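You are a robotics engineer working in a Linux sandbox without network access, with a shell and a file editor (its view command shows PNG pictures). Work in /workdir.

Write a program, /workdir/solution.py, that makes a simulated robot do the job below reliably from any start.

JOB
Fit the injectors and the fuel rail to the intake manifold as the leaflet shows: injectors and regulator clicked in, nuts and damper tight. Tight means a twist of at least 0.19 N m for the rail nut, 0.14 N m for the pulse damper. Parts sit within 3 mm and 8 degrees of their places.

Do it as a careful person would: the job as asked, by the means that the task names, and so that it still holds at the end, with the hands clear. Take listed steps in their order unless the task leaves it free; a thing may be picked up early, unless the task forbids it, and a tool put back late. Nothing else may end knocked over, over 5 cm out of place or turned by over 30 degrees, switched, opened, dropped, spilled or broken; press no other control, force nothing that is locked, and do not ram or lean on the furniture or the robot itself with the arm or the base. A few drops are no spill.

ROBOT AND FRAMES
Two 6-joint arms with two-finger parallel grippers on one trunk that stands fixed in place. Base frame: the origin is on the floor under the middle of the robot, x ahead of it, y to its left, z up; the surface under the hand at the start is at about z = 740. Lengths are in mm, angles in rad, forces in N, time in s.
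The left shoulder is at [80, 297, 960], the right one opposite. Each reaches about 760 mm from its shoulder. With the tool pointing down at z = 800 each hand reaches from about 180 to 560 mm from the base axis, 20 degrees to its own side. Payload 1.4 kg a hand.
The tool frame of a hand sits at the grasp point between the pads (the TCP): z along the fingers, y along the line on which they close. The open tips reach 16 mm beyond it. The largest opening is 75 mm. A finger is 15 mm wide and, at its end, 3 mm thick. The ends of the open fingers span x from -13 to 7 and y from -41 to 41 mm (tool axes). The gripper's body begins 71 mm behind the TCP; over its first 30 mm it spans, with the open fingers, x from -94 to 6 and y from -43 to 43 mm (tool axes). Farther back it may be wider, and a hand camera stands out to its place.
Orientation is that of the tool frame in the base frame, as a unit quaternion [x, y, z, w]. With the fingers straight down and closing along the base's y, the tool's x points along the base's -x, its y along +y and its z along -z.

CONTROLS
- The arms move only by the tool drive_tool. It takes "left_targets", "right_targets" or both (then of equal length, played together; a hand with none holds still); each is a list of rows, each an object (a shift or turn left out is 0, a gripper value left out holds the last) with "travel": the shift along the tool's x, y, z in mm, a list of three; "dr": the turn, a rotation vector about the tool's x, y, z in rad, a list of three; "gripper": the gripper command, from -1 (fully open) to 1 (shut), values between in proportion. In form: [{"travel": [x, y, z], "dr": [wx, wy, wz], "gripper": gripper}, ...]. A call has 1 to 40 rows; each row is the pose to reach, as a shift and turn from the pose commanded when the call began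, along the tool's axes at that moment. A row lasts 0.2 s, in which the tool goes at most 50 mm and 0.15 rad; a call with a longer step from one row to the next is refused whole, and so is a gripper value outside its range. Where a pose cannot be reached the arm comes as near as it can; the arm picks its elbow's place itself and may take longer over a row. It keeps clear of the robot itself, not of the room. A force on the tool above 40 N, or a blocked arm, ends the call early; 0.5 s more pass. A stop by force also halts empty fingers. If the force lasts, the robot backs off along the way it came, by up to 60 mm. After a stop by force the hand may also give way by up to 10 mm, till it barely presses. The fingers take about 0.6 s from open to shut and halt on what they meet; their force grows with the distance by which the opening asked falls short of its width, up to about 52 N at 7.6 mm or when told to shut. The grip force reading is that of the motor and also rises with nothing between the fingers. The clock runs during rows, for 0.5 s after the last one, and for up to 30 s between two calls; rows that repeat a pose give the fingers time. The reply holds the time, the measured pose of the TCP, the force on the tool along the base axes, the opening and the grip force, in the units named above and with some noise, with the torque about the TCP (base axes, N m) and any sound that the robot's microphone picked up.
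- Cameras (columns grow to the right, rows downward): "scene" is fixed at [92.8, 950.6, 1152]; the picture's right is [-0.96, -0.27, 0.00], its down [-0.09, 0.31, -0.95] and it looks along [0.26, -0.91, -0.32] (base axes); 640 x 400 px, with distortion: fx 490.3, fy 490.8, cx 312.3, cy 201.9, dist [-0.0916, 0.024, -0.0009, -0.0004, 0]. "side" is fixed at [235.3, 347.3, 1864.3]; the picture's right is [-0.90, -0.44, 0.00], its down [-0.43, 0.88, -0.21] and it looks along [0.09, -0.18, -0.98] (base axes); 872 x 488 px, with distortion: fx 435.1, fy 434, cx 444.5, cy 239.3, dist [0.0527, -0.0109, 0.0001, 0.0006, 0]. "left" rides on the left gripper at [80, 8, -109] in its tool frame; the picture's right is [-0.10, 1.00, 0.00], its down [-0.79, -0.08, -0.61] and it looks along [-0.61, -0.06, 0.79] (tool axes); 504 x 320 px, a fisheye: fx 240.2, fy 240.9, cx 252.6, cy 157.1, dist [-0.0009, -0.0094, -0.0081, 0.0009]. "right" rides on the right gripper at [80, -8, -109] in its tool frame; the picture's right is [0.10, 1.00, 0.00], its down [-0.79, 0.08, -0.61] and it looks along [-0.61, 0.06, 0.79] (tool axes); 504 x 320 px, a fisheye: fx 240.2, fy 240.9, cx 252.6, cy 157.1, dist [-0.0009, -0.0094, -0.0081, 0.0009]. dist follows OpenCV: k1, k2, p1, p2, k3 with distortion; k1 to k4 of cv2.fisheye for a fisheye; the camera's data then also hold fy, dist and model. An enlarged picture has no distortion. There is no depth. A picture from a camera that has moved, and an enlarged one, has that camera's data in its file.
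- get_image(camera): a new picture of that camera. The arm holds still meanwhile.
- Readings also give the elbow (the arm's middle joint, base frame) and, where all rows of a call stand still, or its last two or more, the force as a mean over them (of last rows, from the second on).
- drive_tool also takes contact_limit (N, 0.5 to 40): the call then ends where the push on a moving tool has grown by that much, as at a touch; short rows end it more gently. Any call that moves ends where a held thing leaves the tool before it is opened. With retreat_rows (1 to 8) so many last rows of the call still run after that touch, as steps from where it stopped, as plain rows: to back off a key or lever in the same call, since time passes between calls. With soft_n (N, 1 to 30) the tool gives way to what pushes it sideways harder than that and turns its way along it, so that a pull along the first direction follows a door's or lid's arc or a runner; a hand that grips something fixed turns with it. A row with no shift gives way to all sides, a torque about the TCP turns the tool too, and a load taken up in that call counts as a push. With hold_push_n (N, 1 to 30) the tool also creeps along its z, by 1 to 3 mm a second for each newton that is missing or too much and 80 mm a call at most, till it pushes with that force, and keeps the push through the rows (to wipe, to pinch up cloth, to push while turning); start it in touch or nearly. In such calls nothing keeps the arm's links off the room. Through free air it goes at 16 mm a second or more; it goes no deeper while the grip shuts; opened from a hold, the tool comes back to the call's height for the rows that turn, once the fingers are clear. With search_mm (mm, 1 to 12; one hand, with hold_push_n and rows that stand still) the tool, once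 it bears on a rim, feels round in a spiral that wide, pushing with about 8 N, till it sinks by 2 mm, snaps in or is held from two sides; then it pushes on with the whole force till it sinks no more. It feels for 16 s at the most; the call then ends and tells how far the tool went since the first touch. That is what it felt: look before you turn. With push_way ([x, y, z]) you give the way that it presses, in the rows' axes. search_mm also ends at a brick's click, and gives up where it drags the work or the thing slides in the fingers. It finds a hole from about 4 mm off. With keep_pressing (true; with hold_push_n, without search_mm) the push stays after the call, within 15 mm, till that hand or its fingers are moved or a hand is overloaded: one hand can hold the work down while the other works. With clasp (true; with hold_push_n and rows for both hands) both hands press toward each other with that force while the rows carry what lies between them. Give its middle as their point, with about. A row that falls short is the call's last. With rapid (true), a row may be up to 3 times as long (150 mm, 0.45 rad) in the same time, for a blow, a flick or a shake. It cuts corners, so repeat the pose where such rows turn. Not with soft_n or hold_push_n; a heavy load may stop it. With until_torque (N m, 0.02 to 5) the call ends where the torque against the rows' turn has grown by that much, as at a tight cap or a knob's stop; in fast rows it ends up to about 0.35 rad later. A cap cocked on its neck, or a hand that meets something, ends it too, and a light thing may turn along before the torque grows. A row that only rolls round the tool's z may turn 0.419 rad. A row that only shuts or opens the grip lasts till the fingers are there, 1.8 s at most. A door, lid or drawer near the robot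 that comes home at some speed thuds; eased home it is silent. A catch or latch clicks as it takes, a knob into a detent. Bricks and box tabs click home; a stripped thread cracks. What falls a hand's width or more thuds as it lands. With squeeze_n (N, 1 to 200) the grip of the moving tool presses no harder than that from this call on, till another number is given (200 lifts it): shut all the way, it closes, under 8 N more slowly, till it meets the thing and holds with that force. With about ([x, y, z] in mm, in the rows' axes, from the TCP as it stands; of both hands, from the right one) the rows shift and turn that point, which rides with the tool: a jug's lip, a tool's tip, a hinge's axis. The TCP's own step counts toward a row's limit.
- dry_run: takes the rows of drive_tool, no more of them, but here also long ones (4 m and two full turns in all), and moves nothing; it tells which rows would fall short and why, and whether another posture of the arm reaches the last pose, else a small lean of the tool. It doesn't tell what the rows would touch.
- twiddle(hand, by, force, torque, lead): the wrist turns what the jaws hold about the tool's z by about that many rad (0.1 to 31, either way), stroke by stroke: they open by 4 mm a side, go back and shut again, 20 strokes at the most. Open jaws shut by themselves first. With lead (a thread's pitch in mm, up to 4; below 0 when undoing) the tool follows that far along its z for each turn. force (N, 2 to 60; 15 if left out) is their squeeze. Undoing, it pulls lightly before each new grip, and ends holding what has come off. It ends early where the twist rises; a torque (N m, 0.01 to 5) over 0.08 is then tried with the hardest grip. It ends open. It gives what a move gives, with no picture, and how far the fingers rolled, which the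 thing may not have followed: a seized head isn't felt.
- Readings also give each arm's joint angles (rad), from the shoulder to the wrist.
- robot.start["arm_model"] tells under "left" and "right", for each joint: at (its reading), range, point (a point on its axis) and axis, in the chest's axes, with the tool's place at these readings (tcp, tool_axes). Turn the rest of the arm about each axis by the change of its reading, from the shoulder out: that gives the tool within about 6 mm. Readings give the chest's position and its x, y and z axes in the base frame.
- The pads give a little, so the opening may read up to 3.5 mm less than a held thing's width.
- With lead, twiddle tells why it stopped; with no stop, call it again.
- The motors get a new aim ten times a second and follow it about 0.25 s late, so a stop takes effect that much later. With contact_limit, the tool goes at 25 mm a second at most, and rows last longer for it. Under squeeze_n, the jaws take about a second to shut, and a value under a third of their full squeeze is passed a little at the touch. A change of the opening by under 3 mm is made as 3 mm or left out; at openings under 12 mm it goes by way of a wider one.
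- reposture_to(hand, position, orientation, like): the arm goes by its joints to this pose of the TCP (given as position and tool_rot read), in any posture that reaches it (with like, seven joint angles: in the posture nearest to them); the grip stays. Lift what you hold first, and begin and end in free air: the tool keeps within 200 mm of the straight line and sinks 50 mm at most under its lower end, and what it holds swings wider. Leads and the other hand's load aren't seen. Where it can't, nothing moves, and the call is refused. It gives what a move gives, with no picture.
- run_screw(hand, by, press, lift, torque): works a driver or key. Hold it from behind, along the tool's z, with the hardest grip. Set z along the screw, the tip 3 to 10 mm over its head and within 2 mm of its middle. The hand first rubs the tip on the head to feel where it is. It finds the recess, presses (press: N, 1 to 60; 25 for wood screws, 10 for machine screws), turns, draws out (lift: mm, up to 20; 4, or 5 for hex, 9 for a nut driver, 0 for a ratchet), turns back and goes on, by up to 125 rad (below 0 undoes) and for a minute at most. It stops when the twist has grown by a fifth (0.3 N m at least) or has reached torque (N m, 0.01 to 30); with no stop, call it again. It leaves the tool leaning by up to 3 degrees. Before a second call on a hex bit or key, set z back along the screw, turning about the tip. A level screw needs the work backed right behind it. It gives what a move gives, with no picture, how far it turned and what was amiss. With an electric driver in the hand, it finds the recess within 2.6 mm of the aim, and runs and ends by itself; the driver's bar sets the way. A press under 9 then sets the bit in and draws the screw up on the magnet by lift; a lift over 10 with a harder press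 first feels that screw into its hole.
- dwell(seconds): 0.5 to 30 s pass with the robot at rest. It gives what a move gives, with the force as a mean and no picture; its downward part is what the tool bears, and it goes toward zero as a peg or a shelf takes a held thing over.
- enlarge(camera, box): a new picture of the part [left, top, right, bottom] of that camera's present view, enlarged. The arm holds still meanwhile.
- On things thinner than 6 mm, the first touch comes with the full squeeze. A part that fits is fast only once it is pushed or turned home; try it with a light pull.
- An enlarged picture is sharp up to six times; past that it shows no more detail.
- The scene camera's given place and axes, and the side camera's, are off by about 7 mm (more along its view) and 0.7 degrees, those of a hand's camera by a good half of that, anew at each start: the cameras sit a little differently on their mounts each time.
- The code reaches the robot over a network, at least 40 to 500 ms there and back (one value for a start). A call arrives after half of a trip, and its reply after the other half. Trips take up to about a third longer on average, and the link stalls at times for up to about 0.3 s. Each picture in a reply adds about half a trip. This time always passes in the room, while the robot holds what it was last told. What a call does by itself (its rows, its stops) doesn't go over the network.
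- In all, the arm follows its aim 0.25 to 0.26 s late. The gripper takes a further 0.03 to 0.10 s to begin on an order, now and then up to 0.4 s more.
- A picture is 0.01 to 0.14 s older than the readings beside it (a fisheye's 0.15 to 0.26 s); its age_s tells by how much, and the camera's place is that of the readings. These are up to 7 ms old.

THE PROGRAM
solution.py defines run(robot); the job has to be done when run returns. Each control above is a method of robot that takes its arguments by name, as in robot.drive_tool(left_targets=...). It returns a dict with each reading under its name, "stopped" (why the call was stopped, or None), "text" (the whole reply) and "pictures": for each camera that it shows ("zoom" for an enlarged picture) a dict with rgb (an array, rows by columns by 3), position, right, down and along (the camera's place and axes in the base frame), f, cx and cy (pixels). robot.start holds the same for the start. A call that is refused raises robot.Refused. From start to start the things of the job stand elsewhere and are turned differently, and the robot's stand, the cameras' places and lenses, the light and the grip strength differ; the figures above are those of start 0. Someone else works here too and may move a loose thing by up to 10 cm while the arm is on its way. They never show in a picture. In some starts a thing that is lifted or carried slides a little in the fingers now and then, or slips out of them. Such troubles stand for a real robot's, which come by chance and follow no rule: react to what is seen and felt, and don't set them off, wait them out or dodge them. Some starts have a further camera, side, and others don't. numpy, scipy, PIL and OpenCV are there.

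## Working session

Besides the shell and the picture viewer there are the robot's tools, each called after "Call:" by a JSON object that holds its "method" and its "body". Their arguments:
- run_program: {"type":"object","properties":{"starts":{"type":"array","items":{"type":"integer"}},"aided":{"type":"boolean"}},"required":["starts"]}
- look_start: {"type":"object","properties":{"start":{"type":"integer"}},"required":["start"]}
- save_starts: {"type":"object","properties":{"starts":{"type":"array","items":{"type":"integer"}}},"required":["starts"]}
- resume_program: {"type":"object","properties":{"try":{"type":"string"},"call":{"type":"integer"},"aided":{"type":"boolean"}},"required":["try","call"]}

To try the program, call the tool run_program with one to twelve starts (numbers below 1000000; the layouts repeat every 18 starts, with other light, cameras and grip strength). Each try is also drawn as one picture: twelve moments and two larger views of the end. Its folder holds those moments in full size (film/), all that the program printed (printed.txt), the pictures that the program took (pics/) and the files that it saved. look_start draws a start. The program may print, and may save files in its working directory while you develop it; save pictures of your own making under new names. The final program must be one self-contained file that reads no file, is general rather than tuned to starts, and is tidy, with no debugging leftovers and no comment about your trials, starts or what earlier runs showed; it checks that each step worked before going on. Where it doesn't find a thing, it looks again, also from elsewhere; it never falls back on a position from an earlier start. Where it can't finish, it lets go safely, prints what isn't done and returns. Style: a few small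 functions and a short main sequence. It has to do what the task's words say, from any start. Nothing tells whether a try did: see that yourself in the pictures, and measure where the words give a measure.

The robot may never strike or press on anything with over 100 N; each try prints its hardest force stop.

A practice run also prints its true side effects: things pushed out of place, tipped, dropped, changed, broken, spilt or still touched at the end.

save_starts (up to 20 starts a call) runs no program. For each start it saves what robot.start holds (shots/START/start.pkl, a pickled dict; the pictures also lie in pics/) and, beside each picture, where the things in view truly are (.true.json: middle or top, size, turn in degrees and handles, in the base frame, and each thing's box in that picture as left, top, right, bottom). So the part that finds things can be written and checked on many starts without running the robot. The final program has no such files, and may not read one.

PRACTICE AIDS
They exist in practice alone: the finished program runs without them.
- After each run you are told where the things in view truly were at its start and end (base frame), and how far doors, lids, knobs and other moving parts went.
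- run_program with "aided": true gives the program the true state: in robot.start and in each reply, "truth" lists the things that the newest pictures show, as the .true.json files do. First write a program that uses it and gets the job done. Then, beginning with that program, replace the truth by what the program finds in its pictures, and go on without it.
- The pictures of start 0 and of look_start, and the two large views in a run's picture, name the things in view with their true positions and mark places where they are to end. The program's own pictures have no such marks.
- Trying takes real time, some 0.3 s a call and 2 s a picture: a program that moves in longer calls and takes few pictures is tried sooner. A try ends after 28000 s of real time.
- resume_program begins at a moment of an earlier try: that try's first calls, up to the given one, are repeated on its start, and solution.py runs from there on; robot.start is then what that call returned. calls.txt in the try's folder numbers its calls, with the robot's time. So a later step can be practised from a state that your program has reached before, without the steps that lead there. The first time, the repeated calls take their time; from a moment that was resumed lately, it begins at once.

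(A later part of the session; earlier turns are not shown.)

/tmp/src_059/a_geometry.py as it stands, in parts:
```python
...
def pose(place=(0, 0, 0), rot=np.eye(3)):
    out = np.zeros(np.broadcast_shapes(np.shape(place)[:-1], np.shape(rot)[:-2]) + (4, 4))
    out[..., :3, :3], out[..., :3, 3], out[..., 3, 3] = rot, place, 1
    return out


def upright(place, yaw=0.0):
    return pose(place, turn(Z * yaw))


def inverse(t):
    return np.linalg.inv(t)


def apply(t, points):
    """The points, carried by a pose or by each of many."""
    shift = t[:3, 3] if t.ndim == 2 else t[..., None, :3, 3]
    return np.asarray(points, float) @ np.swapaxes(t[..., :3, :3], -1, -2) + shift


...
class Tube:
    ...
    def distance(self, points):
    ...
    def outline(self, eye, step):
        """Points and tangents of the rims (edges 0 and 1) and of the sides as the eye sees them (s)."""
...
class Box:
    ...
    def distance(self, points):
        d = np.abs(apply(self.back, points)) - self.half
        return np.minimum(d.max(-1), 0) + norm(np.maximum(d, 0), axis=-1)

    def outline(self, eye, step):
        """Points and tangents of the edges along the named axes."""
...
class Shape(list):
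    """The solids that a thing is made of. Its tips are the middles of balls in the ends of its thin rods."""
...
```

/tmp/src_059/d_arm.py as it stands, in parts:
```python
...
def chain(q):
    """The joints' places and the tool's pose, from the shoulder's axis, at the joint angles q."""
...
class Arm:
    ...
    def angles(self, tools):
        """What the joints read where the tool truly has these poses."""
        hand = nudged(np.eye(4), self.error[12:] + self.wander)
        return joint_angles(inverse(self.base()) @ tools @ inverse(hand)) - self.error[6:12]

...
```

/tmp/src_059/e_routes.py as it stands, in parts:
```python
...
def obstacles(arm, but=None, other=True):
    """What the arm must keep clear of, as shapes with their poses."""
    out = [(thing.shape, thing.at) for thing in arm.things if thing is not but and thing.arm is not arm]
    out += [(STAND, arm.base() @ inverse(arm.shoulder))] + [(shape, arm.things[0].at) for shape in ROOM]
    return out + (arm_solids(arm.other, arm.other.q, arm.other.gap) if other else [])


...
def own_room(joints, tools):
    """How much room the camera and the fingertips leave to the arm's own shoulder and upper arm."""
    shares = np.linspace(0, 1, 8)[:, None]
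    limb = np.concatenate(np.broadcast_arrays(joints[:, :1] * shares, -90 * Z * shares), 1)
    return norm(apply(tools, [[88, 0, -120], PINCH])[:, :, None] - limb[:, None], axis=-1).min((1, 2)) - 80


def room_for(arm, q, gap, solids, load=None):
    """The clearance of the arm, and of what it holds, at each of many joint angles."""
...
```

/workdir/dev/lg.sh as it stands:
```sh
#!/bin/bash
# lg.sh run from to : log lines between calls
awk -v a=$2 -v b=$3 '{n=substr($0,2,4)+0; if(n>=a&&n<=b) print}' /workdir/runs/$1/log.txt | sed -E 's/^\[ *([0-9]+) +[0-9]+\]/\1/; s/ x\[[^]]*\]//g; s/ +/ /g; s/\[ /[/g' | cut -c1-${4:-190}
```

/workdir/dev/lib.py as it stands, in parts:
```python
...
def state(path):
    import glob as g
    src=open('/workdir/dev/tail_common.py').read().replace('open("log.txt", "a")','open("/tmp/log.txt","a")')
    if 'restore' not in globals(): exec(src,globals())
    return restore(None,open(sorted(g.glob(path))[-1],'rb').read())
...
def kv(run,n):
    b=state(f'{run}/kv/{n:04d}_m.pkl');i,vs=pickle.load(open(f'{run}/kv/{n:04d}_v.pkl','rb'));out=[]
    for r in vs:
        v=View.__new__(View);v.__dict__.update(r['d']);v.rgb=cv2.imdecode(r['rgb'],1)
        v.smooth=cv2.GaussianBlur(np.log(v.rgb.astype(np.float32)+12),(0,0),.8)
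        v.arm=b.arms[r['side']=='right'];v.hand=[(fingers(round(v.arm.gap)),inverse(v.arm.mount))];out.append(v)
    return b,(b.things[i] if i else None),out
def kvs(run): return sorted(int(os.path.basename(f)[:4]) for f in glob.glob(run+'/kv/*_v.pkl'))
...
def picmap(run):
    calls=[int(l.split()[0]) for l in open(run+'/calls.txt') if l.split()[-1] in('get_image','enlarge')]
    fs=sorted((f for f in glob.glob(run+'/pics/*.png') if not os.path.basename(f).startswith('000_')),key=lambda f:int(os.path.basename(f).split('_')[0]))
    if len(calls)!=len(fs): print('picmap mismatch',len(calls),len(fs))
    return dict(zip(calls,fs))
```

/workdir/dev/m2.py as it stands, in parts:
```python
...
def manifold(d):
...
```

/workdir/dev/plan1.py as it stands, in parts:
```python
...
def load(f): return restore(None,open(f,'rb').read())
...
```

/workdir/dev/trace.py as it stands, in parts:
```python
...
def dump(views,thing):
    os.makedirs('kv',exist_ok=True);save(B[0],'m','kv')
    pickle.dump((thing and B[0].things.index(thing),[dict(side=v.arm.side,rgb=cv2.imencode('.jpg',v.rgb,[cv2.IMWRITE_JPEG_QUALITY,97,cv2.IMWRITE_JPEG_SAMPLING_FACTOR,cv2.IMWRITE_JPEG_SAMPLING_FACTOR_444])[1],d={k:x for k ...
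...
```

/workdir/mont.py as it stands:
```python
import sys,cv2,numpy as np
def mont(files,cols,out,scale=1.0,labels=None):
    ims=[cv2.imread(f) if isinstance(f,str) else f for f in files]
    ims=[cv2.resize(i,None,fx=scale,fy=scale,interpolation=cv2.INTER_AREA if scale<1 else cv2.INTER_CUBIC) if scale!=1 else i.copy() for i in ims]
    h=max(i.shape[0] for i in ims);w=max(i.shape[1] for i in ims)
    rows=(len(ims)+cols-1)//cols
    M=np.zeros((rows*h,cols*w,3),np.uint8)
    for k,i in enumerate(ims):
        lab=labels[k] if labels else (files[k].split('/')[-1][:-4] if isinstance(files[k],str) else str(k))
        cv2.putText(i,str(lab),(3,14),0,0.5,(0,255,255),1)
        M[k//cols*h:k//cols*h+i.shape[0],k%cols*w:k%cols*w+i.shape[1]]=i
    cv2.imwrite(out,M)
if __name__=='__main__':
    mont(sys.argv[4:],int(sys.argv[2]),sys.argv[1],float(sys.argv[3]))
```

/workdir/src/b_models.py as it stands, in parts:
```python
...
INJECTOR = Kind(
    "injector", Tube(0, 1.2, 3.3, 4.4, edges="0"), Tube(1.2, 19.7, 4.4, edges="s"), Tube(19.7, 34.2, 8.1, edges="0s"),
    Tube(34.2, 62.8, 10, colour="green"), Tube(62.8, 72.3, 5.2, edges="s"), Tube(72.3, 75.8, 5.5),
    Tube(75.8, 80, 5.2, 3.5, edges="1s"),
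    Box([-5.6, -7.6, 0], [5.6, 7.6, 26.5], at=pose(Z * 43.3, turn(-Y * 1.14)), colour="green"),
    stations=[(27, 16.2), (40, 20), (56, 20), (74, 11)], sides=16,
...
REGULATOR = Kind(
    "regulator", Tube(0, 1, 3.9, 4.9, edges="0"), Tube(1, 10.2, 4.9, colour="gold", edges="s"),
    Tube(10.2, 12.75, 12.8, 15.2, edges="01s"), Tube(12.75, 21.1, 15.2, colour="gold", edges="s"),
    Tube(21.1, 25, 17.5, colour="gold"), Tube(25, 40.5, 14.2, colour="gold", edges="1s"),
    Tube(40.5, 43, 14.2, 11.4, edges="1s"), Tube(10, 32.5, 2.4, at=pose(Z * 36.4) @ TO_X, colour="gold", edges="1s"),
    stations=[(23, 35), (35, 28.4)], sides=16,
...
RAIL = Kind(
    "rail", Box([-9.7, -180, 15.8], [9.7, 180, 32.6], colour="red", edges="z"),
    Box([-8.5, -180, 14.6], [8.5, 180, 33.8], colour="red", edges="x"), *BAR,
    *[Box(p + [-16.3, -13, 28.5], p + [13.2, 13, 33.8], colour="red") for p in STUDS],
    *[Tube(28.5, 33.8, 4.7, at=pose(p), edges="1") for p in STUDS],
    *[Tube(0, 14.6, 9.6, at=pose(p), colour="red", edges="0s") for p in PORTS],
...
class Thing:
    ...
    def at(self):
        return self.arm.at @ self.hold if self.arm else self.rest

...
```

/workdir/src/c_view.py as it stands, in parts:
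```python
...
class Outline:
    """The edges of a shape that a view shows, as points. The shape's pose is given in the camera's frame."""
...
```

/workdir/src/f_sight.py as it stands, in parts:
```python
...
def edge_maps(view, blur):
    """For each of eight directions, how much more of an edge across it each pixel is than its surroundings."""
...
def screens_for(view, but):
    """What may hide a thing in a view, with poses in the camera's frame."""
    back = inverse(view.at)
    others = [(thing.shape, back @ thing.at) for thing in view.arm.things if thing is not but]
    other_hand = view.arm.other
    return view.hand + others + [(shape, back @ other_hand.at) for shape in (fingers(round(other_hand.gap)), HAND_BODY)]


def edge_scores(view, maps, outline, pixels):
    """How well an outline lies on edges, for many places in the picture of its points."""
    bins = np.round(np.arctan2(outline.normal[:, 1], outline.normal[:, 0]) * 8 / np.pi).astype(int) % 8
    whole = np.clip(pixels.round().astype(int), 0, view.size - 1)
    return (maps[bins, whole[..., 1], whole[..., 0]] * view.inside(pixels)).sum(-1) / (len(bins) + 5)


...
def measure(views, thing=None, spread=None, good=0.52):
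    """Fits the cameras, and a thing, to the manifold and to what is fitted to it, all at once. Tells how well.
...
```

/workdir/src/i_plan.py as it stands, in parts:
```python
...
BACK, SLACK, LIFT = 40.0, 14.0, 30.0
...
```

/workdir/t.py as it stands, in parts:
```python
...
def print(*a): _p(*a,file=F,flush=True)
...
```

View /tmp/m.png

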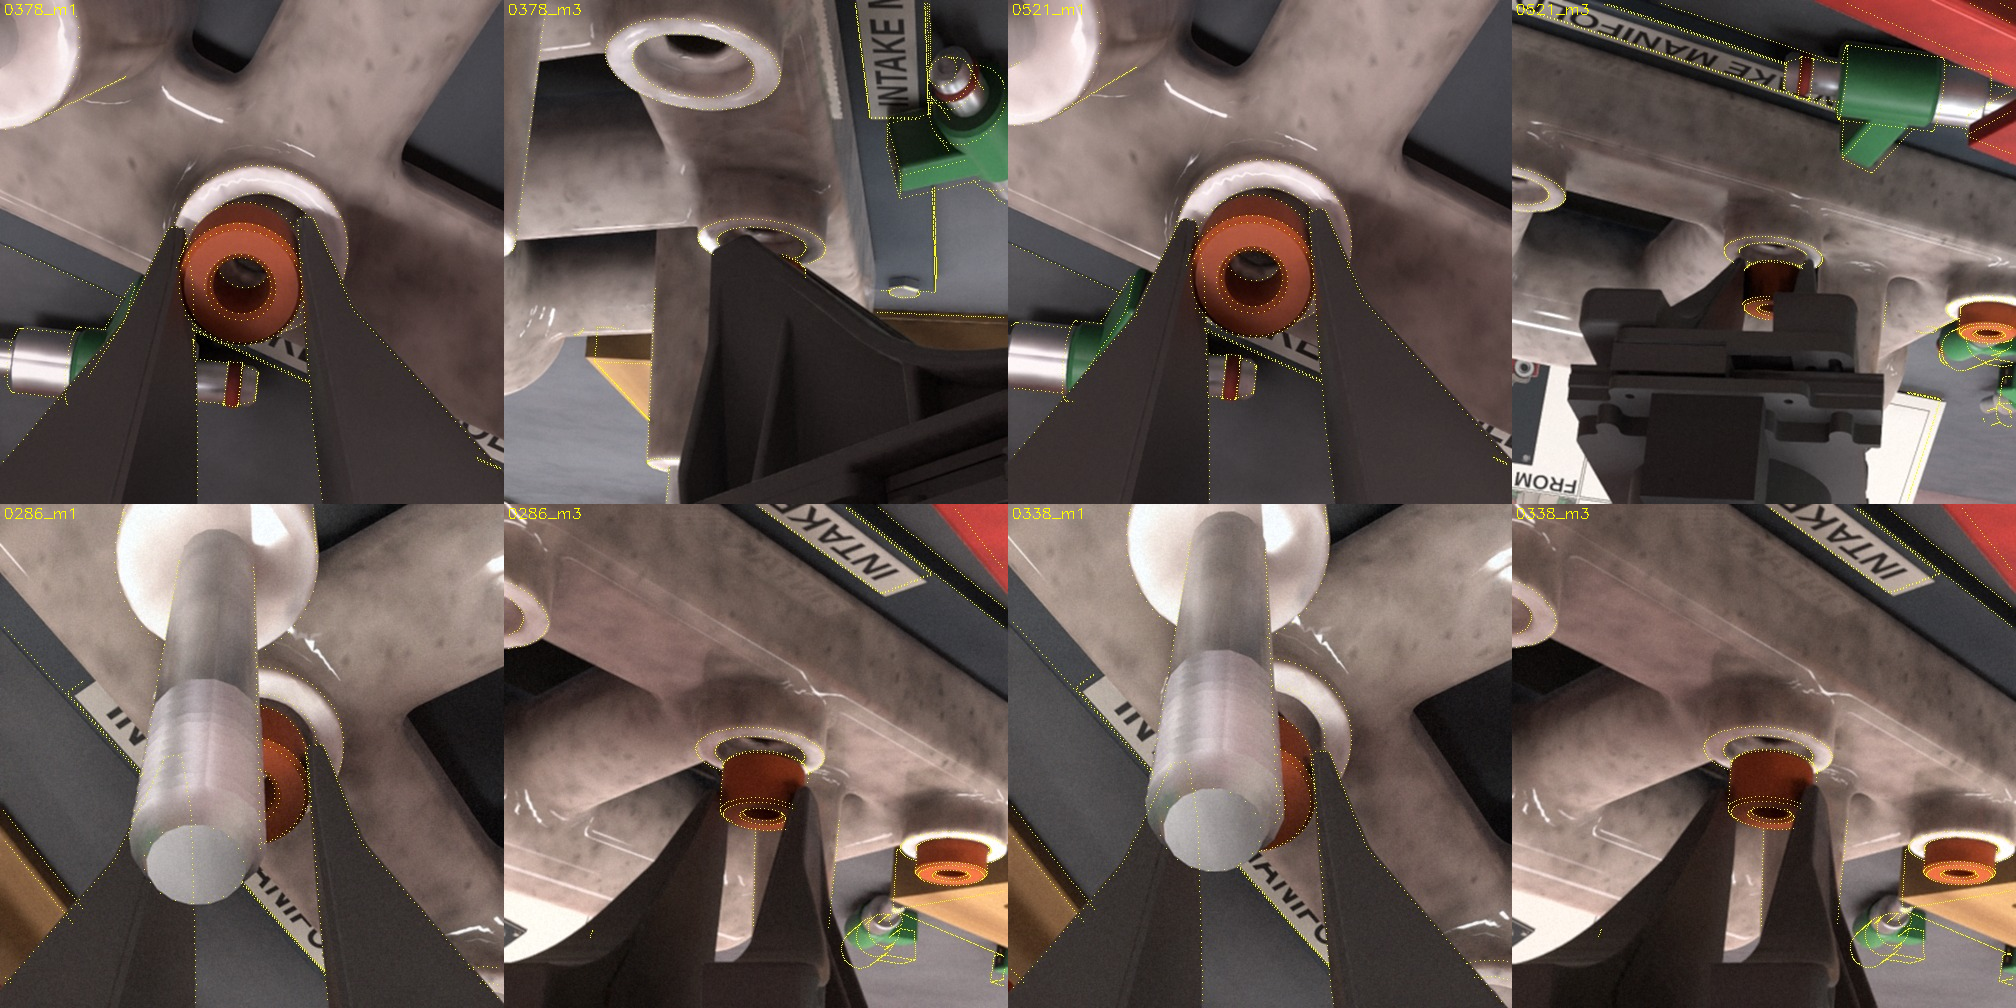

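```bash
cd /workdir && dev/lg.sh 060_start81 700 760 175 | grep -v "look \|FORCE"; A=runs/060_start81/ov; ls $A | awk -F_ '($1>=595 && $1<=650)|| $1==898' | tr '\n' ' ';  python3 mont.py /tmp/m.png 3 1 $A/0601_hold0.jpg $A/0621_m1.jpg $A/0621_m3.jpg $A/0649_m3.jpg $A/0898_m1.jpg $A/0898_m3.jpg && echo ok
```

```text
705 hold left 0.42 [-0. 0.9 -0.5 0.4 -0.4 0.6] gap 9.8
714 measure 0.44 2.8s l[-0.7 -0.4 1.1] r[0. 1.3 0.2] hold[0.9 -0.4 -0.5 -0.3 -0.5 5.8] [-0. 131.1 65.6] z[-0. -0. 1.]
714 TWIST 0.6
720 measure 0.53 2.4s l[0.4 -0.4 -1.8] r[0.7 0.4 0.5] hold[0.1 1. 2. 0.9 -0.3 18.4] [-0.3 131.4 65.5] z[0.01 -0.01 1. ]
720 TWIST 0.08
726 measure 0.60 0.7s l[0.1 0.1 1. ] r[-0.4 -0.4 -0.7] hold[-0.2 -0.7 -1. -1.3 0.4 2.1] [0.2 131.2 65.3] z[-0.01 0. 1. ]
738 measure 0.62 0.7s l[0.2 -0.3 0.5] r[-0.7 -0.2 0.3] hold[-1.1 -0.2 -0.1 0. 0.6 -0.5] [-0.5 130.4 58.2] z[0. 0. 1.]
747 measure 0.61 0.6s l[0.6 1. -0.4] r[0.3 0.1 -0.1] hold[0. 0. -0.2 0.1 -0.1 -0.2] [-0. 132. 56.7] z[-0. -0. 1.]
750 push4 l F [-3.4 0.9 4.2] gap 9.8 load [0.8 133.7 36.9] z[-0. 0. 1.]
751 press6 l F [-2.8 2.6 4.3] gap 9.8 load [0.6 133.5 36.8] z[-0. 0. 1.]
752 push3 l F [-3.6 1.5 3.3] gap 9.8 load [0.4 133.4 36.9] z[0. 0. 1.]
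753 !! drive_tool None {} ['heard: snap']
753 press23 l F [4.3 -1.7 3.8] gap 9.8 load [-0. 133.1 36.4] z[0. 0. 1.]
0601_hold0.jpg 0610_m0.jpg 0610_m1.jpg 0610_m2.jpg 0610_m3.jpg 0621_m0.jpg 0621_m1.jpg 0621_m2.jpg 0621_m3.jpg 0641_m0.jpg 0641_m1.jpg 0641_m2.jpg 0641_m3.jpg 0649_m0.jpg 0649_m1.jpg 0649_m2.jpg 0649_m3.jpg 0898_m1.jpg 0898_m3.jpg ok
```

View /tmp/m.png

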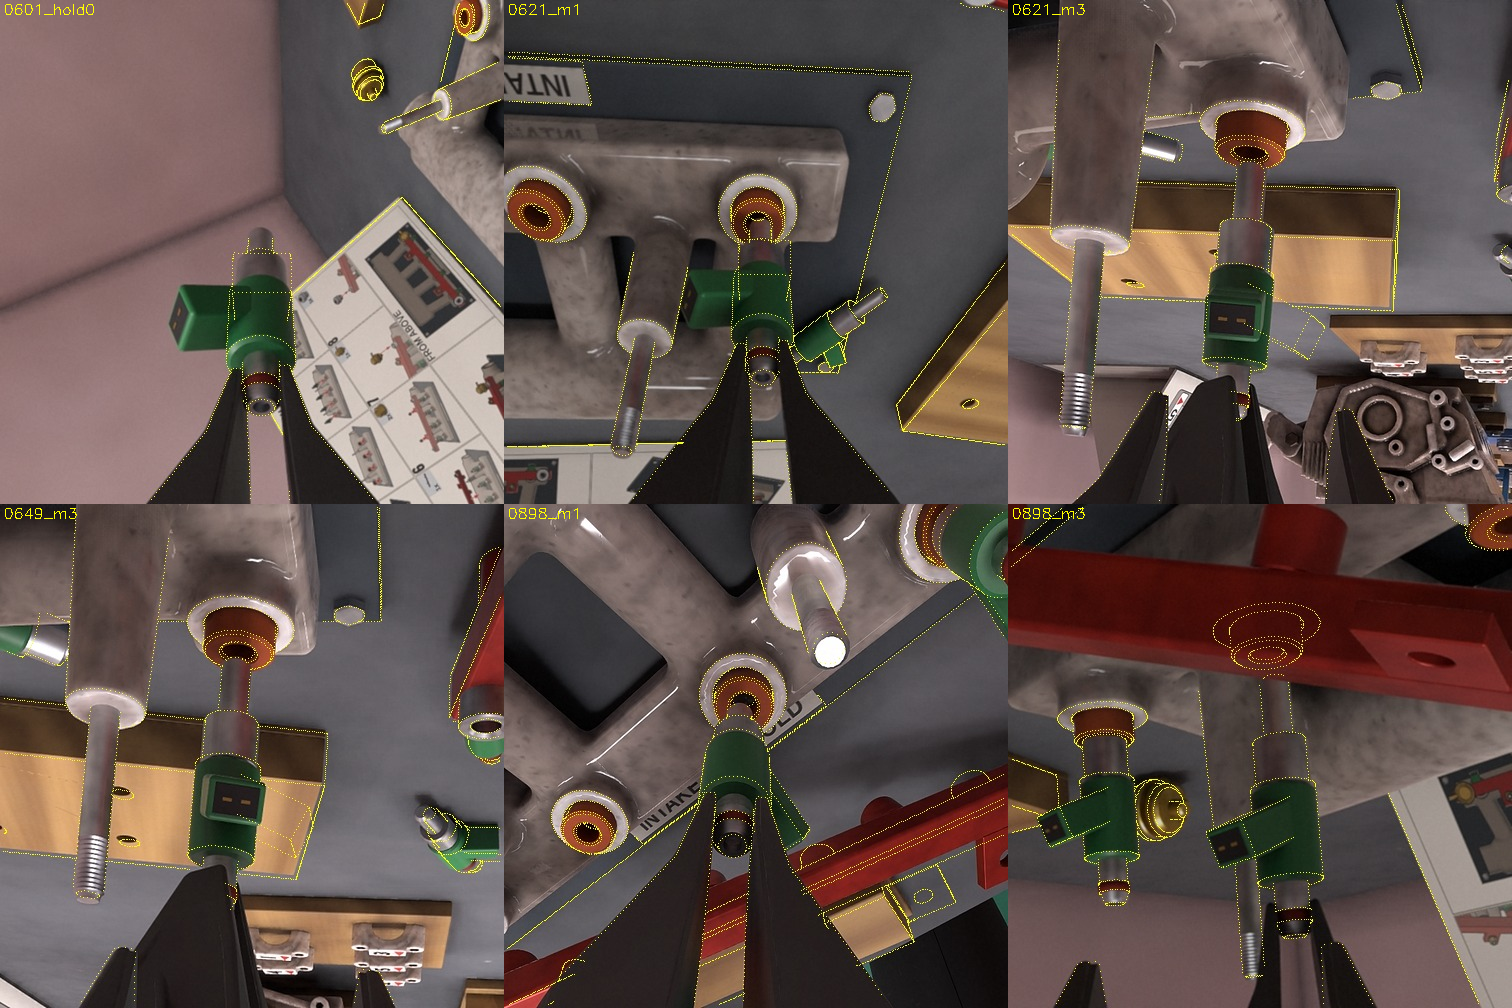

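```bash
cd /workdir && cat > /tmp/a.py <<'E'
exec(open('dev/lib.py').read())
import sys
def scores_of(views,thing):
    stub, yaws, scores = Shape(thing.shape[-1]), np.arange(-78, 79) * 0.04, 0
    for view in (view for view in views if view.model != "fisheye"):
        local, maps = inverse(view.at) @ thing.at, edge_maps(view, 1.5)
        screens = screens_for(view, thing) + [(Shape(*thing.shape[:-1]), local)]
        outlines = [Outline(view, stub, local @ upright(0 * Z, yaw), screens, 1.5) for yaw in yaws]
        scores = scores + np.array([(edge_scores(view, maps, outline, outline.origin),len(outline.points)) for outline in outlines])
    return yaws,scores
out=[]
for r in sys.argv[1:]:
  for n in kvs(r):
    if n<300: continue
    i,_=pickle.load(open(f'{r}/kv/{n:04d}_v.pkl','rb'))
    if not i: continue
    b,t,vs=kv(r,n)
    if t.arm and t.kind in(INJECTOR,REGULATOR):
        q=measure(vs,t)
        y,s=scores_of(vs,t)
        if np.ndim(s): out.append((r,n,t.kind.name,q,y,s))
pickle.dump(out,open('/tmp/tw_'+os.path.basename(sys.argv[1])+'.pkl','wb'))
E
(OMP_NUM_THREADS=1 timeout 560 python3 /tmp/a.py runs/060_start81 runs/060_start79 runs/060_start82 &  OMP_NUM_THREADS=1 timeout 560 python3 /tmp/a.py runs/060_start83 runs/060_start85 runs/060_start86; wait); cat > /tmp/b.py <<'E'
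import pickle,glob,numpy as np
n=0
for f in glob.glob('/tmp/tw_*.pkl'):
  for r,c,k,q,y,s in pickle.load(open(f,'rb')):
    n+=1;near=abs(y)<.6;a=s[near,0].argmax();b=s[~near,0].argmax()
    if s[~near,0][b]>.6*s[near,0][a]: print(r[-2:],c,k,f'{q:.2f} near {y[near][a]:.2f} {s[near][a].round(2)} far {y[~near][b]:.2f} {s[~near][b].round(2)}')
print(n)
E
python3 /tmp/b.py; dev/lg.sh 060_start81 755 880 150 | grep -E "grip |!!|FORCE|TROUBLE|FITTED"
```

```text
81 610 injector 0.48 near 0.04 [5.00e-02 1.32e+02] far 1.24 [  0.47 146.  ]
81 621 injector 0.47 near 0.00 [6.00e-02 1.34e+02] far 1.24 [  0.43 147.  ]
81 641 injector 0.48 near 0.04 [9.0e-02 1.3e+02] far 1.28 [  0.5 148. ]
81 649 injector 0.48 near 0.00 [1.00e-01 1.31e+02] far 1.24 [  0.51 149.  ]
81 714 injector 0.44 near 0.00 [4.00e-02 1.47e+02] far 1.04 [  0.57 125.  ]
81 1149 injector 0.47 near -0.04 [  0.41 147.  ] far 3.08 [ 0.42 64.  ]
81 1160 injector 0.45 near 0.00 [  0.36 147.  ] far 3.12 [ 0.36 64.  ]
81 1801 regulator 0.34 near -0.24 [ 0.09 46.  ] far 1.48 [ 0.15 29.  ]
81 1811 regulator 0.36 near 0.00 [ 0.25 36.  ] far 1.52 [ 0.18 31.  ]
81 1825 regulator 0.34 near -0.24 [ 0.19 45.  ] far 1.48 [0.16 2.  ]
81 1881 regulator 0.32 near 0.00 [ 0.24 40.  ] far 1.56 [ 0.17 31.  ]
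81 1889 regulator 0.38 near 0.00 [ 0.24 36.  ] far 1.52 [ 0.15 33.  ]
81 1899 regulator 0.35 near 0.00 [ 0.21 36.  ] far 1.52 [ 0.16 33.  ]
81 1910 regulator 0.35 near 0.00 [ 0.19 36.  ] far 1.52 [ 0.15 33.  ]
81 1924 regulator 0.33 near 0.00 [ 0.22 36.  ] far 1.52 [ 0.14 33.  ]
81 1945 regulator 0.37 near -0.04 [ 0.25 38.  ] far 1.52 [ 0.15 33.  ]
81 1956 regulator 0.35 near 0.04 [ 0.19 36.  ] far 1.52 [ 0.15 33.  ]
81 1975 regulator 0.36 near 0.04 [ 0.2 36. ] far 1.52 [ 0.17 33.  ]
81 1985 regulator 0.36 near -0.04 [ 0.27 38.  ] far 1.52 [ 0.16 33.  ]
81 2007 regulator 0.29 near -0.04 [ 0.18 40.  ] far 1.48 [ 0.13 29.  ]
81 2025 regulator 0.32 near -0.12 [ 0.24 40.  ] far 1.52 [ 0.16 34.  ]
81 2098 regulator 0.36 near 0.04 [ 0.2 36. ] far 3.04 [ 0.15 58.  ]
81 2192 regulator 0.28 near 0.00 [ 0.19 38.  ] far 2.92 [ 0.12 49.  ]
81 2242 regulator 0.30 near 0.00 [ 0.18 38.  ] far 1.52 [ 0.12 31.  ]
81 2337 regulator 0.49 near 0.00 [ 0.18 36.  ] far -2.28 [ 0.13 36.  ]
81 2348 regulator 0.48 near 0.00 [ 0.21 36.  ] far -2.40 [ 0.13 38.  ]
81 2368 regulator 0.49 near 0.00 [ 0.2 36. ] far 1.44 [ 0.14 25.  ]
81 2395 regulator 0.48 near 0.00 [ 0.21 36.  ] far 2.88 [ 0.14 63.  ]
81 2598 regulator 0.50 near 0.00 [ 0.22 36.  ] far 1.48 [ 0.18 30.  ]
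81 2608 regulator 0.50 near 0.00 [ 0.2 36. ] far -2.40 [ 0.17 38.  ]
81 2619 regulator 0.50 near 0.00 [ 0.22 36.  ] far -2.44 [ 0.15 39.  ]
81 2630 regulator 0.49 near 0.00 [ 0.22 36.  ] far -2.44 [ 0.14 39.  ]
81 2684 regulator 0.48 near 0.00 [ 0.21 36.  ] far 3.00 [ 0.14 63.  ]
81 2695 regulator 0.47 near 0.00 [ 0.19 36.  ] far 1.44 [ 0.17 42.  ]
81 2706 regulator 0.46 near 0.00 [ 0.19 36.  ] far 2.92 [ 0.15 63.  ]
79 1752 regulator 0.47 near -0.04 [ 0.15 36.  ] far 0.64 [ 0.12 35.  ]
79 1762 regulator 0.49 near 0.00 [ 0.17 36.  ] far 0.68 [ 0.12 35.  ]
79 1773 regulator 0.46 near 0.00 [ 0.15 36.  ] far 0.60 [ 0.16 34.  ]
79 1779 regulator 0.48 near -0.48 [ 0.15 36.  ] far -1.40 [ 0.1 40. ]
79 1785 regulator 0.50 near -0.48 [ 0.13 36.  ] far -1.40 [ 0.12 40.  ]
82 1972 regulator 0.53 near 0.00 [ 0.19 36.  ] far -2.44 [ 0.14 37.  ]
82 1981 regulator 0.54 near 0.00 [ 0.2 36. ] far -2.08 [ 0.21 51.  ]
82 1992 regulator 0.54 near 0.00 [ 0.19 36.  ] far -2.44 [ 0.18 38.  ]
82 2003 regulator 0.55 near 0.00 [ 0.19 36.  ] far -2.48 [ 0.17 34.  ]
82 2014 regulator 0.56 near 0.00 [ 0.2 36. ] far -2.48 [ 0.18 34.  ]
83 540 injector 0.55 near 0.00 [  0.47 142.  ] far 1.92 [ 0.3 56. ]
85 2440 regulator 0.56 near 0.00 [ 0.16 36.  ] far 1.52 [ 0.14 29.  ]
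85 2451 regulator 0.58 near 0.00 [ 0.21 36.  ] far -2.84 [ 0.16 42.  ]
85 2462 regulator 0.58 near 0.00 [ 0.19 36.  ] far 2.64 [ 0.13 46.  ]
85 2470 regulator 0.55 near 0.00 [ 0.17 36.  ] far -1.44 [ 0.13 70.  ]
86 1483 regulator 0.56 near 0.00 [ 0.25 42.  ] far -1.00 [ 0.15 37.  ]
86 1494 regulator 0.58 near 0.00 [ 0.23 42.  ] far -1.00 [ 0.16 37.  ]
166
764 FITTED injector 1166s cpu 147s mem 358M
765 grip left injector h27 t1.50 [-62.8 363.5 9.4] z[-0.37 0.93 0.01]
788 grip right injector h74 t0.30 [-17.3 106.7 239.5] z[-0.8 -0.55 0.24]
836 !! drive_tool None {} ['heard: snap']
848 FITTED injector 1302s cpu 157s mem 358M
849 grip left injector h27 t1.20 [-78.9 214.8 9.4] z[-0.14 0.99 0.02]
869 grip right injector h74 t0.00 [-20. 104.8 241.4] z[-0.81 -0.53 0.26]
```

```bash
cd /workdir && ls runs/060_start81 | tr '\n' ' '; cat > /tmp/a.py <<'E'
exec(open('dev/lib.py').read())
m=picmap('runs/060_start81');fs=[(c,f) for c,f in m.items() if 740<=c<=900 and 'zoom' not in f];print([c for c,f in fs])
ims=[]
for c,f in fs[-16:]:
    im=cv2.imread(f);cv2.putText(im,str(c),(5,20),0,.7,(0,255,255),2);ims.append(im)
while len(ims)%4: ims.append(ims[0]*0)
cv2.imwrite('/tmp/m.png',np.vstack([np.hstack(ims[i:i+4]) for i in range(0,len(ims),4)]))
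E
OMP_NUM_THREADS=1 python3 /tmp/a.py
```

```text
calls.txt film film.png kv log.txt ov pics printed.txt solution.py st [743, 746, 760, 763, 815, 818, 826, 829, 844, 847, 894, 897]
```

View /tmp/m.png

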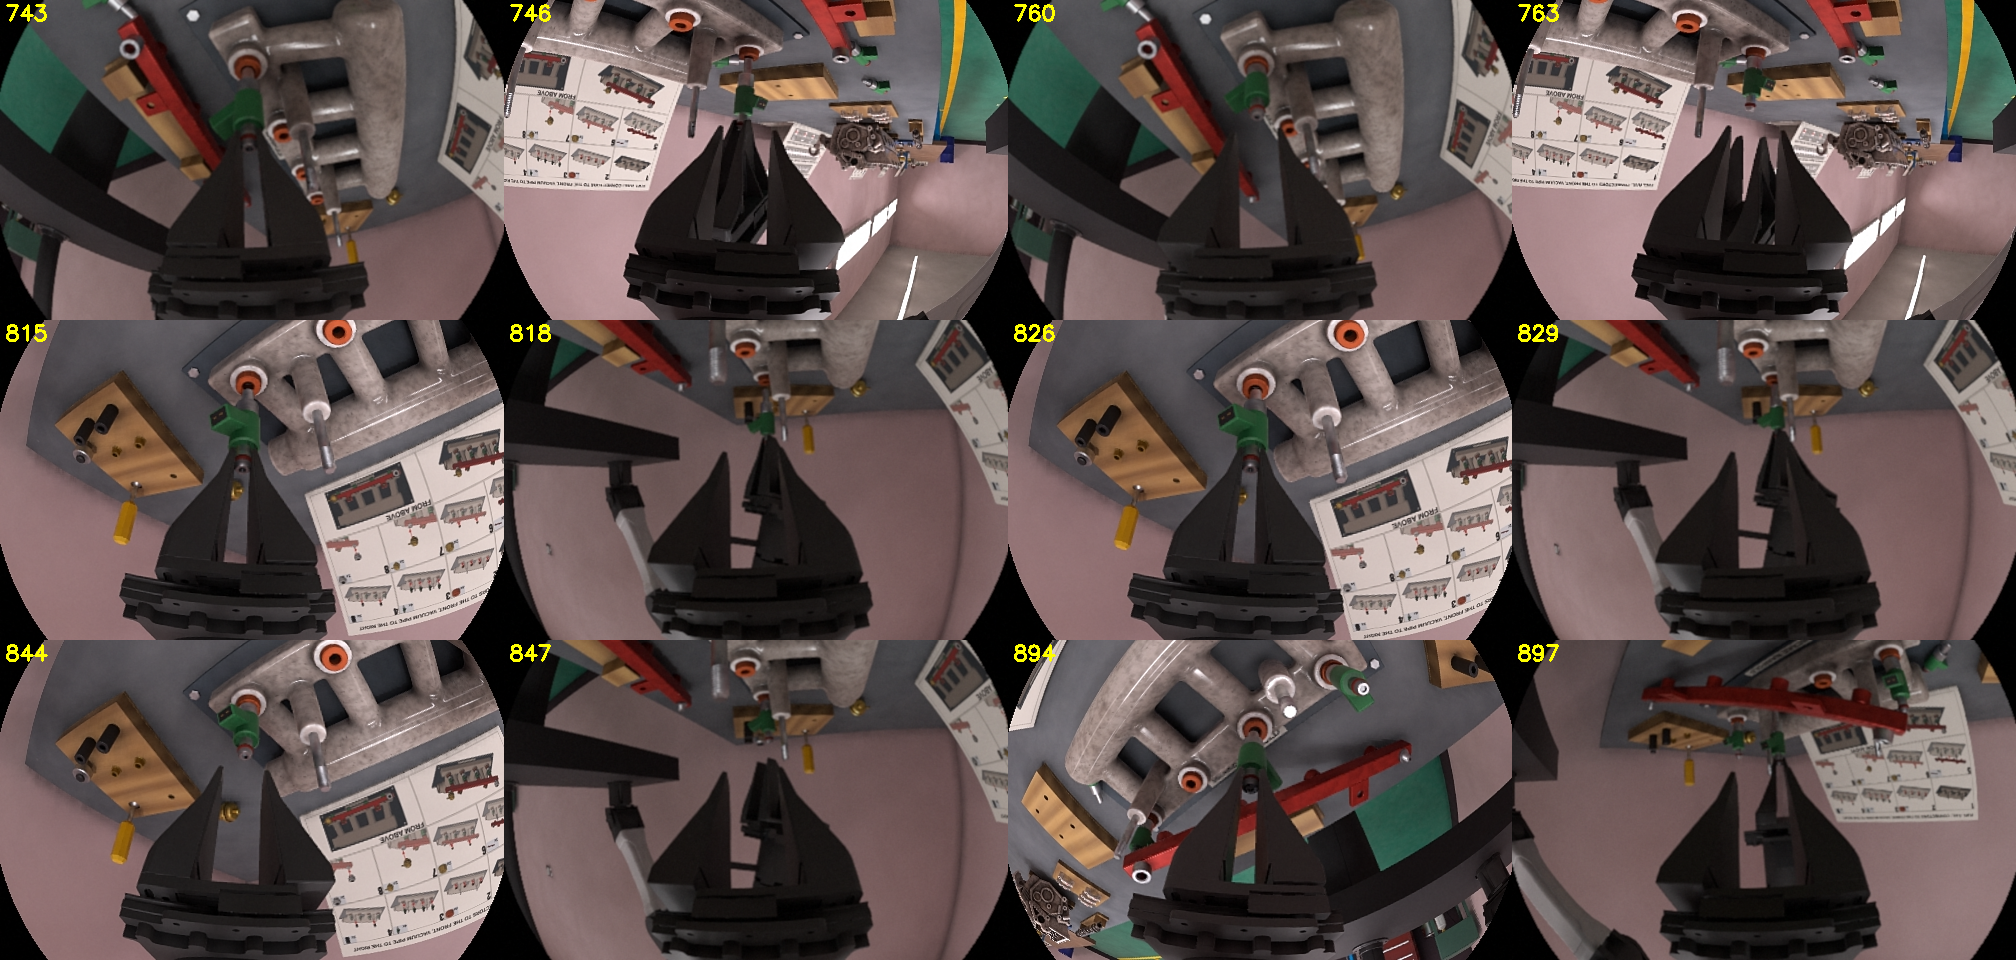

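```bash
cd /workdir && dev/lg.sh 060_start81 848 872 190; A=runs/060_start81/ov; L=$(ls $A | awk -F_ '($1>=849 && $1<=877)' | sed "s#^#$A/#"); echo $L; python3 mont.py /tmp/m.png 3 1 $L && echo ok
```

```text
848 measure 0.60 3.5s r[0.7 -1.7 0.4] l[-0.6 0.4 2. ] [-1. -132.1 36.9] z[0.01 0. 1. ]
848 seated True true [466.0, -182.0, 816.0] -89.0 0
848 FITTED injector 1302s cpu 157s mem 358M
849 grip left injector h27 t1.20 [-78.9 214.8 9.4] z[-0.14 0.99 0.02]
853 look left injector 0.55 moved [-0.2 0.8 1.4] [-79.1 215.6 10.4] z[-0.14 0.99 0.03]
859 look left injector 0.59 moved [-0.1 0.8 0.2] [-79.1 216.5 10.6] z[-0.14 0.99 0.03]
862 gripped l F [0.7 0.2 0.5] gap 18.2 [-83.5 243.1 11.6]
865 hold left 0.58 [-0.1 0.1 -0.1 -0. -0.1 -0.1] gap 18.2
869 hold left 0.55 [0. 0.4 -0.1 0.3 -0.1 0.1] gap 18.2
869 grip right injector h74 t0.00 [-20. 104.8 241.4] z[-0.81 -0.53 0.26]
runs/060_start81/ov/0853_look.jpg runs/060_start81/ov/0859_look.jpg runs/060_start81/ov/0865_hold0.jpg runs/060_start81/ov/0869_hold0.jpg runs/060_start81/ov/0873_look.jpg runs/060_start81/ov/0877_look.jpg
ok
```

View /tmp/m.png

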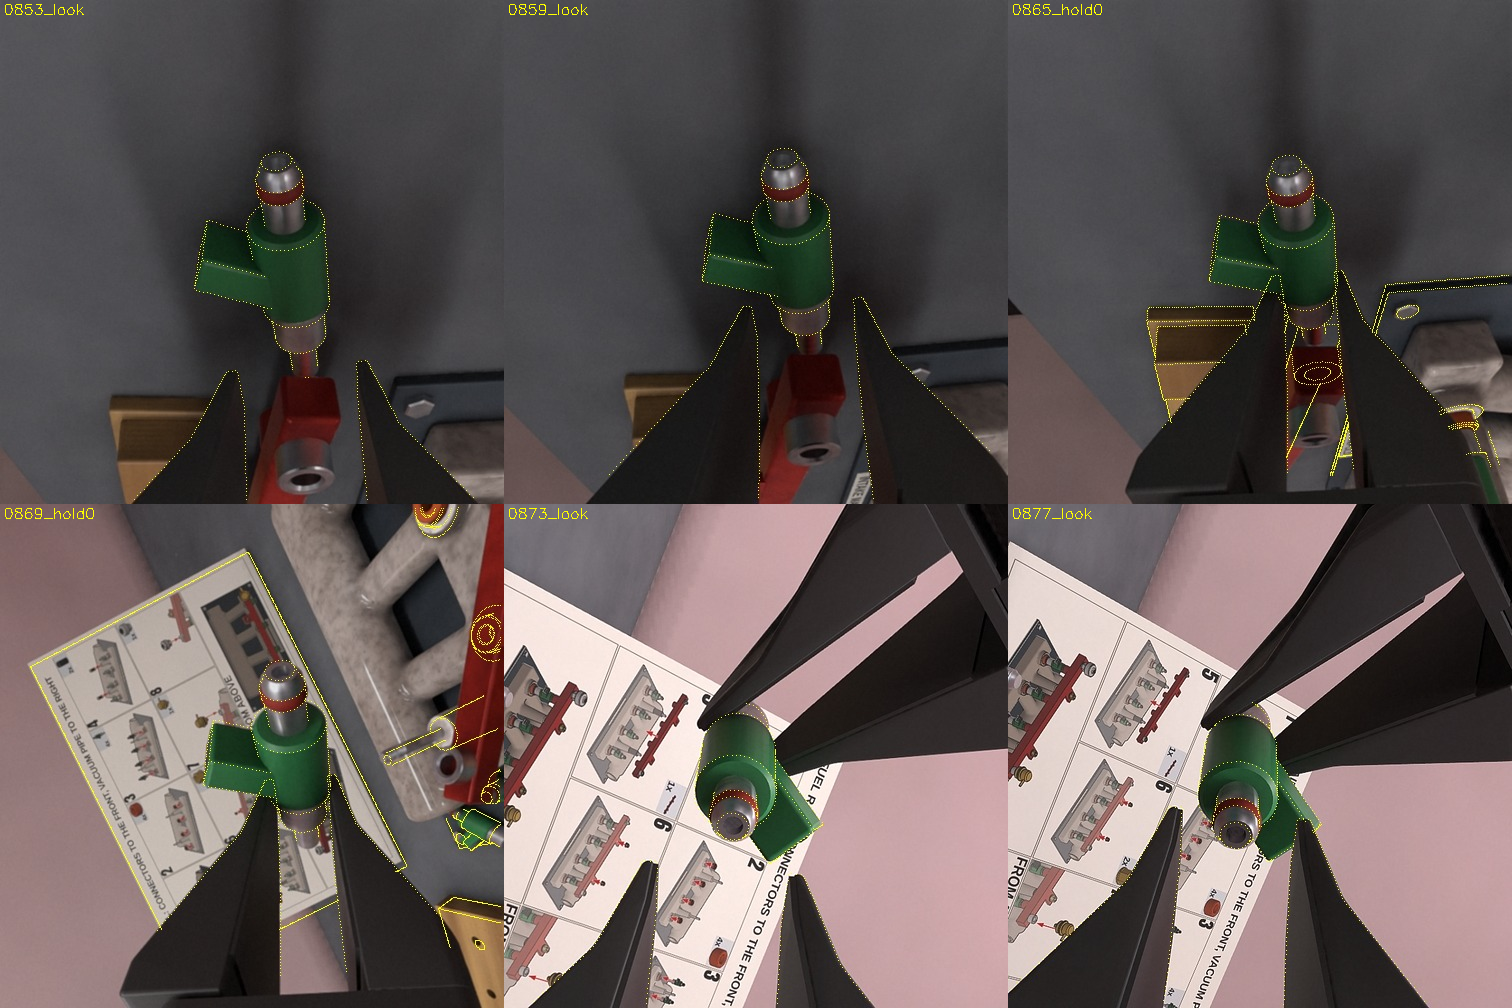

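```bash
cd /workdir && grep -A1 -B3 "919 .*TROUBLE" runs/060_start85/log.txt | cut -c1-220; cat > /tmp/a.py <<'E'
exec(open('dev/lib.py').read())
L={}
for f in sorted(glob.glob('runs/*/st/*survey*')): L[int(f.split('start')[1].split('/')[0])%18]=f
for k,f in sorted(L.items()):
    b=state(f);print(k,f[5:17],end=' ')
    for t in b.things:
        if t.kind in(INJECTOR,REGULATOR,RAIL):
            skin=apply(t.at,t.shape.skin(3))
            for o in b.things:
                if o is t: continue
                d=[o.shape.distance(apply(inverse(o.at),skin+Z*h),30).min() for h in(0,5,10,15,20,30,40)]
                if min(d[1:])<min(d[0]-1,1.5): print(f'| {t.kind.name} {apply(inverse(b.manifold.at),t.middle).round()} {o.kind.name} {np.round(d)}',end=' ')
    print()
E
OMP_NUM_THREADS=1 python3 /tmp/a.py
```

```text
[ 916  1060]   look left injector 0.56 moved [-1.1  0.6  1.3] [-72.5 102.6  11.5] z[ 0.35 -0.94 -0.01] x[-0.89 -0.33 -0.31]
[ 918  1061]     gripped l F [-0.9  0.4  1.3] gap 15.8 [-63.3  77.7  11. ]
[ 919  1062]    !! drive_tool stopped in row 3 (left hand): the held thing left the tool; the commanded pose is now the measured one {} ['stopped in row 3 (left hand): the held thing left the tool; the commanded pose is 
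[ 919  1062] TROUBLE the left arm was stopped on its way  <follow <follow_ <slide <lift <pick_up <take_easiest <fetch <insert <fit_part <fit_next <persist
[ 924  1064] recovered None
0 036_start0/s 
1 049_start55/ 
2 060_start74/ 
3 043_start21/ 
4 060_start76/ 
5 049_start59/ 
6 036_start6/s 
7 060_start79/ 
8 043_start26/ 
9 060_start81/ | injector [-93. 253.   9.] rail [ 1. -3. -3. -3. -3.  1.  8.] 
10 060_start82/ 
11 060_start83/ 
12 048_start48/ | regulator [-119. -178.   18.] rail [ 0. -1. -2. -3. -3. -1.  2.] 
13 060_start85/ 
14 060_start86/ 
15 049_start69/ 
16 049_start70/ 
17 049_start71/ 
```

```bash
cd /workdir && dev/lg.sh 060_start79 1690 1800 190 | grep -v FORCE | head -30; grep -h -B2 "no room to grip" runs/060_start{76,83}/log.txt | cut -c1-170; cat > /tmp/a.py <<'E'
exec(open('dev/lib.py').read())
for f in ['runs/060_start79/st/1713_trouble.pkl']:
    b=state(f)
    for arm in b.arms:
        if not arm.load:
            T=arm.at@pose(Z*BACK);q=arm.angles(T)[None]
            print(arm.side,q,T[:3,3],'own',own_room(*chain(q+arm.error[6:12])),[ (i,room_for(arm,q,arm.gap,[s]).round(1)) for i,s in enumerate(obstacles(arm,arm.other.load,False)) if room_for(arm,q,arm.gap,[s])<15],len(b.things))
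E
OMP_NUM_THREADS=1 python3 /tmp/a.py
```

```text
1692 look right regulator 0.58 moved [2.3 0.3 -5.6] [-37.8 -407.1 17.8] z[-0.07 -0.97 -0.24]
1696 look right regulator 0.62 moved [-0.9 -0.2 1.3] [-38.6 -407.3 19. ] z[-0.07 -0.97 -0.25]
1702 gripped r F [0.7 0.1 -0.2] gap 34.8 [-39.9 -430.4 13.1]
1705 hold right 0.63 [0.1 0.4 -1.1 -0.4 -0.2 3.7] gap 34.8
1708 hold right 0.64 [-0.1 -1.3 -0.3 -1.1 -0.1 -1.3] gap 34.8
1708 grip left regulator h35 t0.90 [-145. -28.7 201.6] z[-0.95 -0.23 -0.23]
1713 look left regulator 0.24 moved [-0.5 -0.5 -4.1] [-145.3 -29.3 197.3] z[-0.95 -0.23 -0.22]
1713 TROUBLE there is no room to grip the regulator so <grip <hand_over <fetch <insert <fit_part <fit_next <persist
1721 recovered None
1724 hold right 0.65 [-0.1 -0.3 -0.1 0.1 0.2 -0.8] gap 34.8
1724 grip left regulator h35 t0.90 [-103.2 -97.1 222.1] z[0.15 0.95 -0.27]
1728 look left regulator 0.58 moved [-1.6 0.8 0.1] [-104.8 -96.1 222.4] z[0.14 0.95 -0.28]
1733 look left regulator 0.54 moved [-0.1 -0.3 -0.1] [-105.3 -96.3 222.5] z[0.14 0.95 -0.29]
1736 gripped l F [0.2 0.6 -0.1] gap 26.4 [-100.5 -63.4 212.3]
1742 hold left 0.65 [-1. 0.1 0.5 0.2 0.6 0. ] gap 26.4
1752 measure 0.59 1.5s l[0.6 1.3 -0.6] r[-2.2 -1.4 1.7] hold[0.4 -0.1 -0.2 -0.1 -0.1 1. ] [-1.5 -159.5 158.2] z[0.01 -0. 1. ]
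1762 measure 0.55 2.1s l[-0.2 -0.3 -0.8] r[0.1 0.3 -0.2] hold[0.2 -0. -0. 0. -0. -2.1] [-1.3 -159.7 151.1] z[0. -0.01 1. ]
1773 measure 0.58 2.1s l[-0.3 -0.5 -0.1] r[0.1 -0.1 -0. ] hold[-0.1 0. 0. -0.1 -0. 3.5] [-1.6 -158.7 148.8] z[0.01 -0. 1. ]
1773 TWIST 0.6
1779 measure 0.58 2.9s l[0.5 -0.1 -0.1] r[0.1 -0.1 -0.1] hold[-0.1 0.1 0. 0.1 -0.1 -7.3] [-1.4 -158.4 148.7] z[0.02 -0.01 1. ]
1779 TWIST 0.14
1785 measure 0.59 2.5s l[0.2 -0.1 0. ] r[0. 0. 0.1] hold[-0. 0. 0. 0. -0.1 -4.1] [-1.5 -158.3 148.9] z[0.02 -0.01 1. ]
1785 TWIST -0.54
1785 TROUBLE the regulator is not where it was <sight_load <line_up <enter <insert <fit_part <fit_next <persist
1793 PUT_AWAY left
1795 push3 l F [-1.3 0.1 5.4] gap 26.4 load [-161.3 201.4 28.3] z[-0. -1. 0.05]
1799 recovered None
1799 LOOK_FOR regulator [313.16 226.46 762.29]
[2133  2395] grip left regulator h35 t0.90 [-141.8   72.5  223.5] z[-0.91 -0.4  -0.07] x[ 0.32 -0.59 -0.74]
[2138  2398]   look left regulator 0.64 moved [-0.  -2.9 -0.2] [-142.   70.  223.] z[-0.9  -0.43 -0.05] x[ 0.31 -0.56 -0.77]
[2138  2398] TROUBLE there is no room to grip the regulator so  <grip <hand_over <fetch <insert <fit_part <fit_next <persist
--
[1654  1887] grip left regulator h35 t0.60 [ -41.2 -146.   226.6] z[ 0.23  0.92 -0.31] x[-0.31 -0.23 -0.92]
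[1658  1890]   look left regulator 0.63 moved [-1.7 -2.7 -2.2] [ -42.  -148.6  224.6] z[ 0.18  0.93 -0.32] x[-0.3  -0.26 -0.92]
[1658  1890] TROUBLE there is no room to grip the regulator so  <grip <hand_over <fetch <insert <fit_part <fit_next <persist
left [[-1.33  0.08  2.57 -0.37 -0.85  1.8 ]] [287.63  14.64 935.07] own [168.85] [(20, array([-8.3]))] 21
```

```bash
cd /workdir && grep -B1 "FITTED regulator" runs/*/log.txt | grep seated | sed -E 's/log.txt-\[.*\] +seated/ /' | cut -c6-90 | tr '\n' ';'; echo; grep -B1 "FITTED injector" runs/0[456]*/log.txt | grep seated | awk '{print $(NF-1)}' | sort -n | uniq -c | tr '\n' ';'; A=runs/060_start79/ov; B=runs/060_start85/ov; python3 mont.py /tmp/m.png 4 1 $A/1762_m1.jpg $A/1762_m3.jpg $A/1773_m1.jpg $A/1773_m3.jpg $B/2440_m1.jpg $B/2440_m3.jpg $B/2470_m1.jpg $B/2470_m3.jpg && echo ok
```

```text
036_start0/  True 2 true [425.0, -167.0, 902.0] -89.0 0;036_start1/  True 2 true [523.0, -267.0, 902.0] -105.0 0;036_start6/  True 2 true [475.0, -218.0, 902.0] -88.0 0;036_start7/  True 2 true [475.0, -117.0, 902.0] -88.0 0;036_start9/  True 2 true [475.0, -217.0, 902.0] -87.0 0;043_start21/  True true [425.0, -267.0, 902.0] -89.0 0;043_start26/  True true [475.0, -267.0, 902.0] -87.0 0;048_start38/  True true [575.0, -117.0, 902.0] -88.0 0;048_start41/  True true [425.0, -167.0, 902.0] -89.0 0;048_start48/  True true [475.0, -68.0, 902.0] -90.0 0;049_start55/  True true [524.0, -268.0, 902.0] -89.0 0;049_start59/  True true [425.0, -168.0, 902.0] -88.0 0;049_start69/  True true [475.0, -217.0, 902.0] -88.0 0;049_start71/  True true [475.0, -267.0, 902.0] -90.0 0;060_start79/  True true [475.0, -118.0, 902.0] -91.0 0;060_start82/  True true [525.0, -268.0, 902.0] -92.0 0;060_start83/  True true [426.0, -67.0, 902.0] -88.0 0;060_start85/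  True true [525.0, -217.0, 902.0] -87.0 0;060_start86/  True true [474.0, -167.0, 902.0] -90.0 0;
      1 -94.0;      2 -93.0;      5 -92.0;     10 -91.0;     35 -90.0;     39 -89.0;      7 -88.0;      1 -87.0;ok
```

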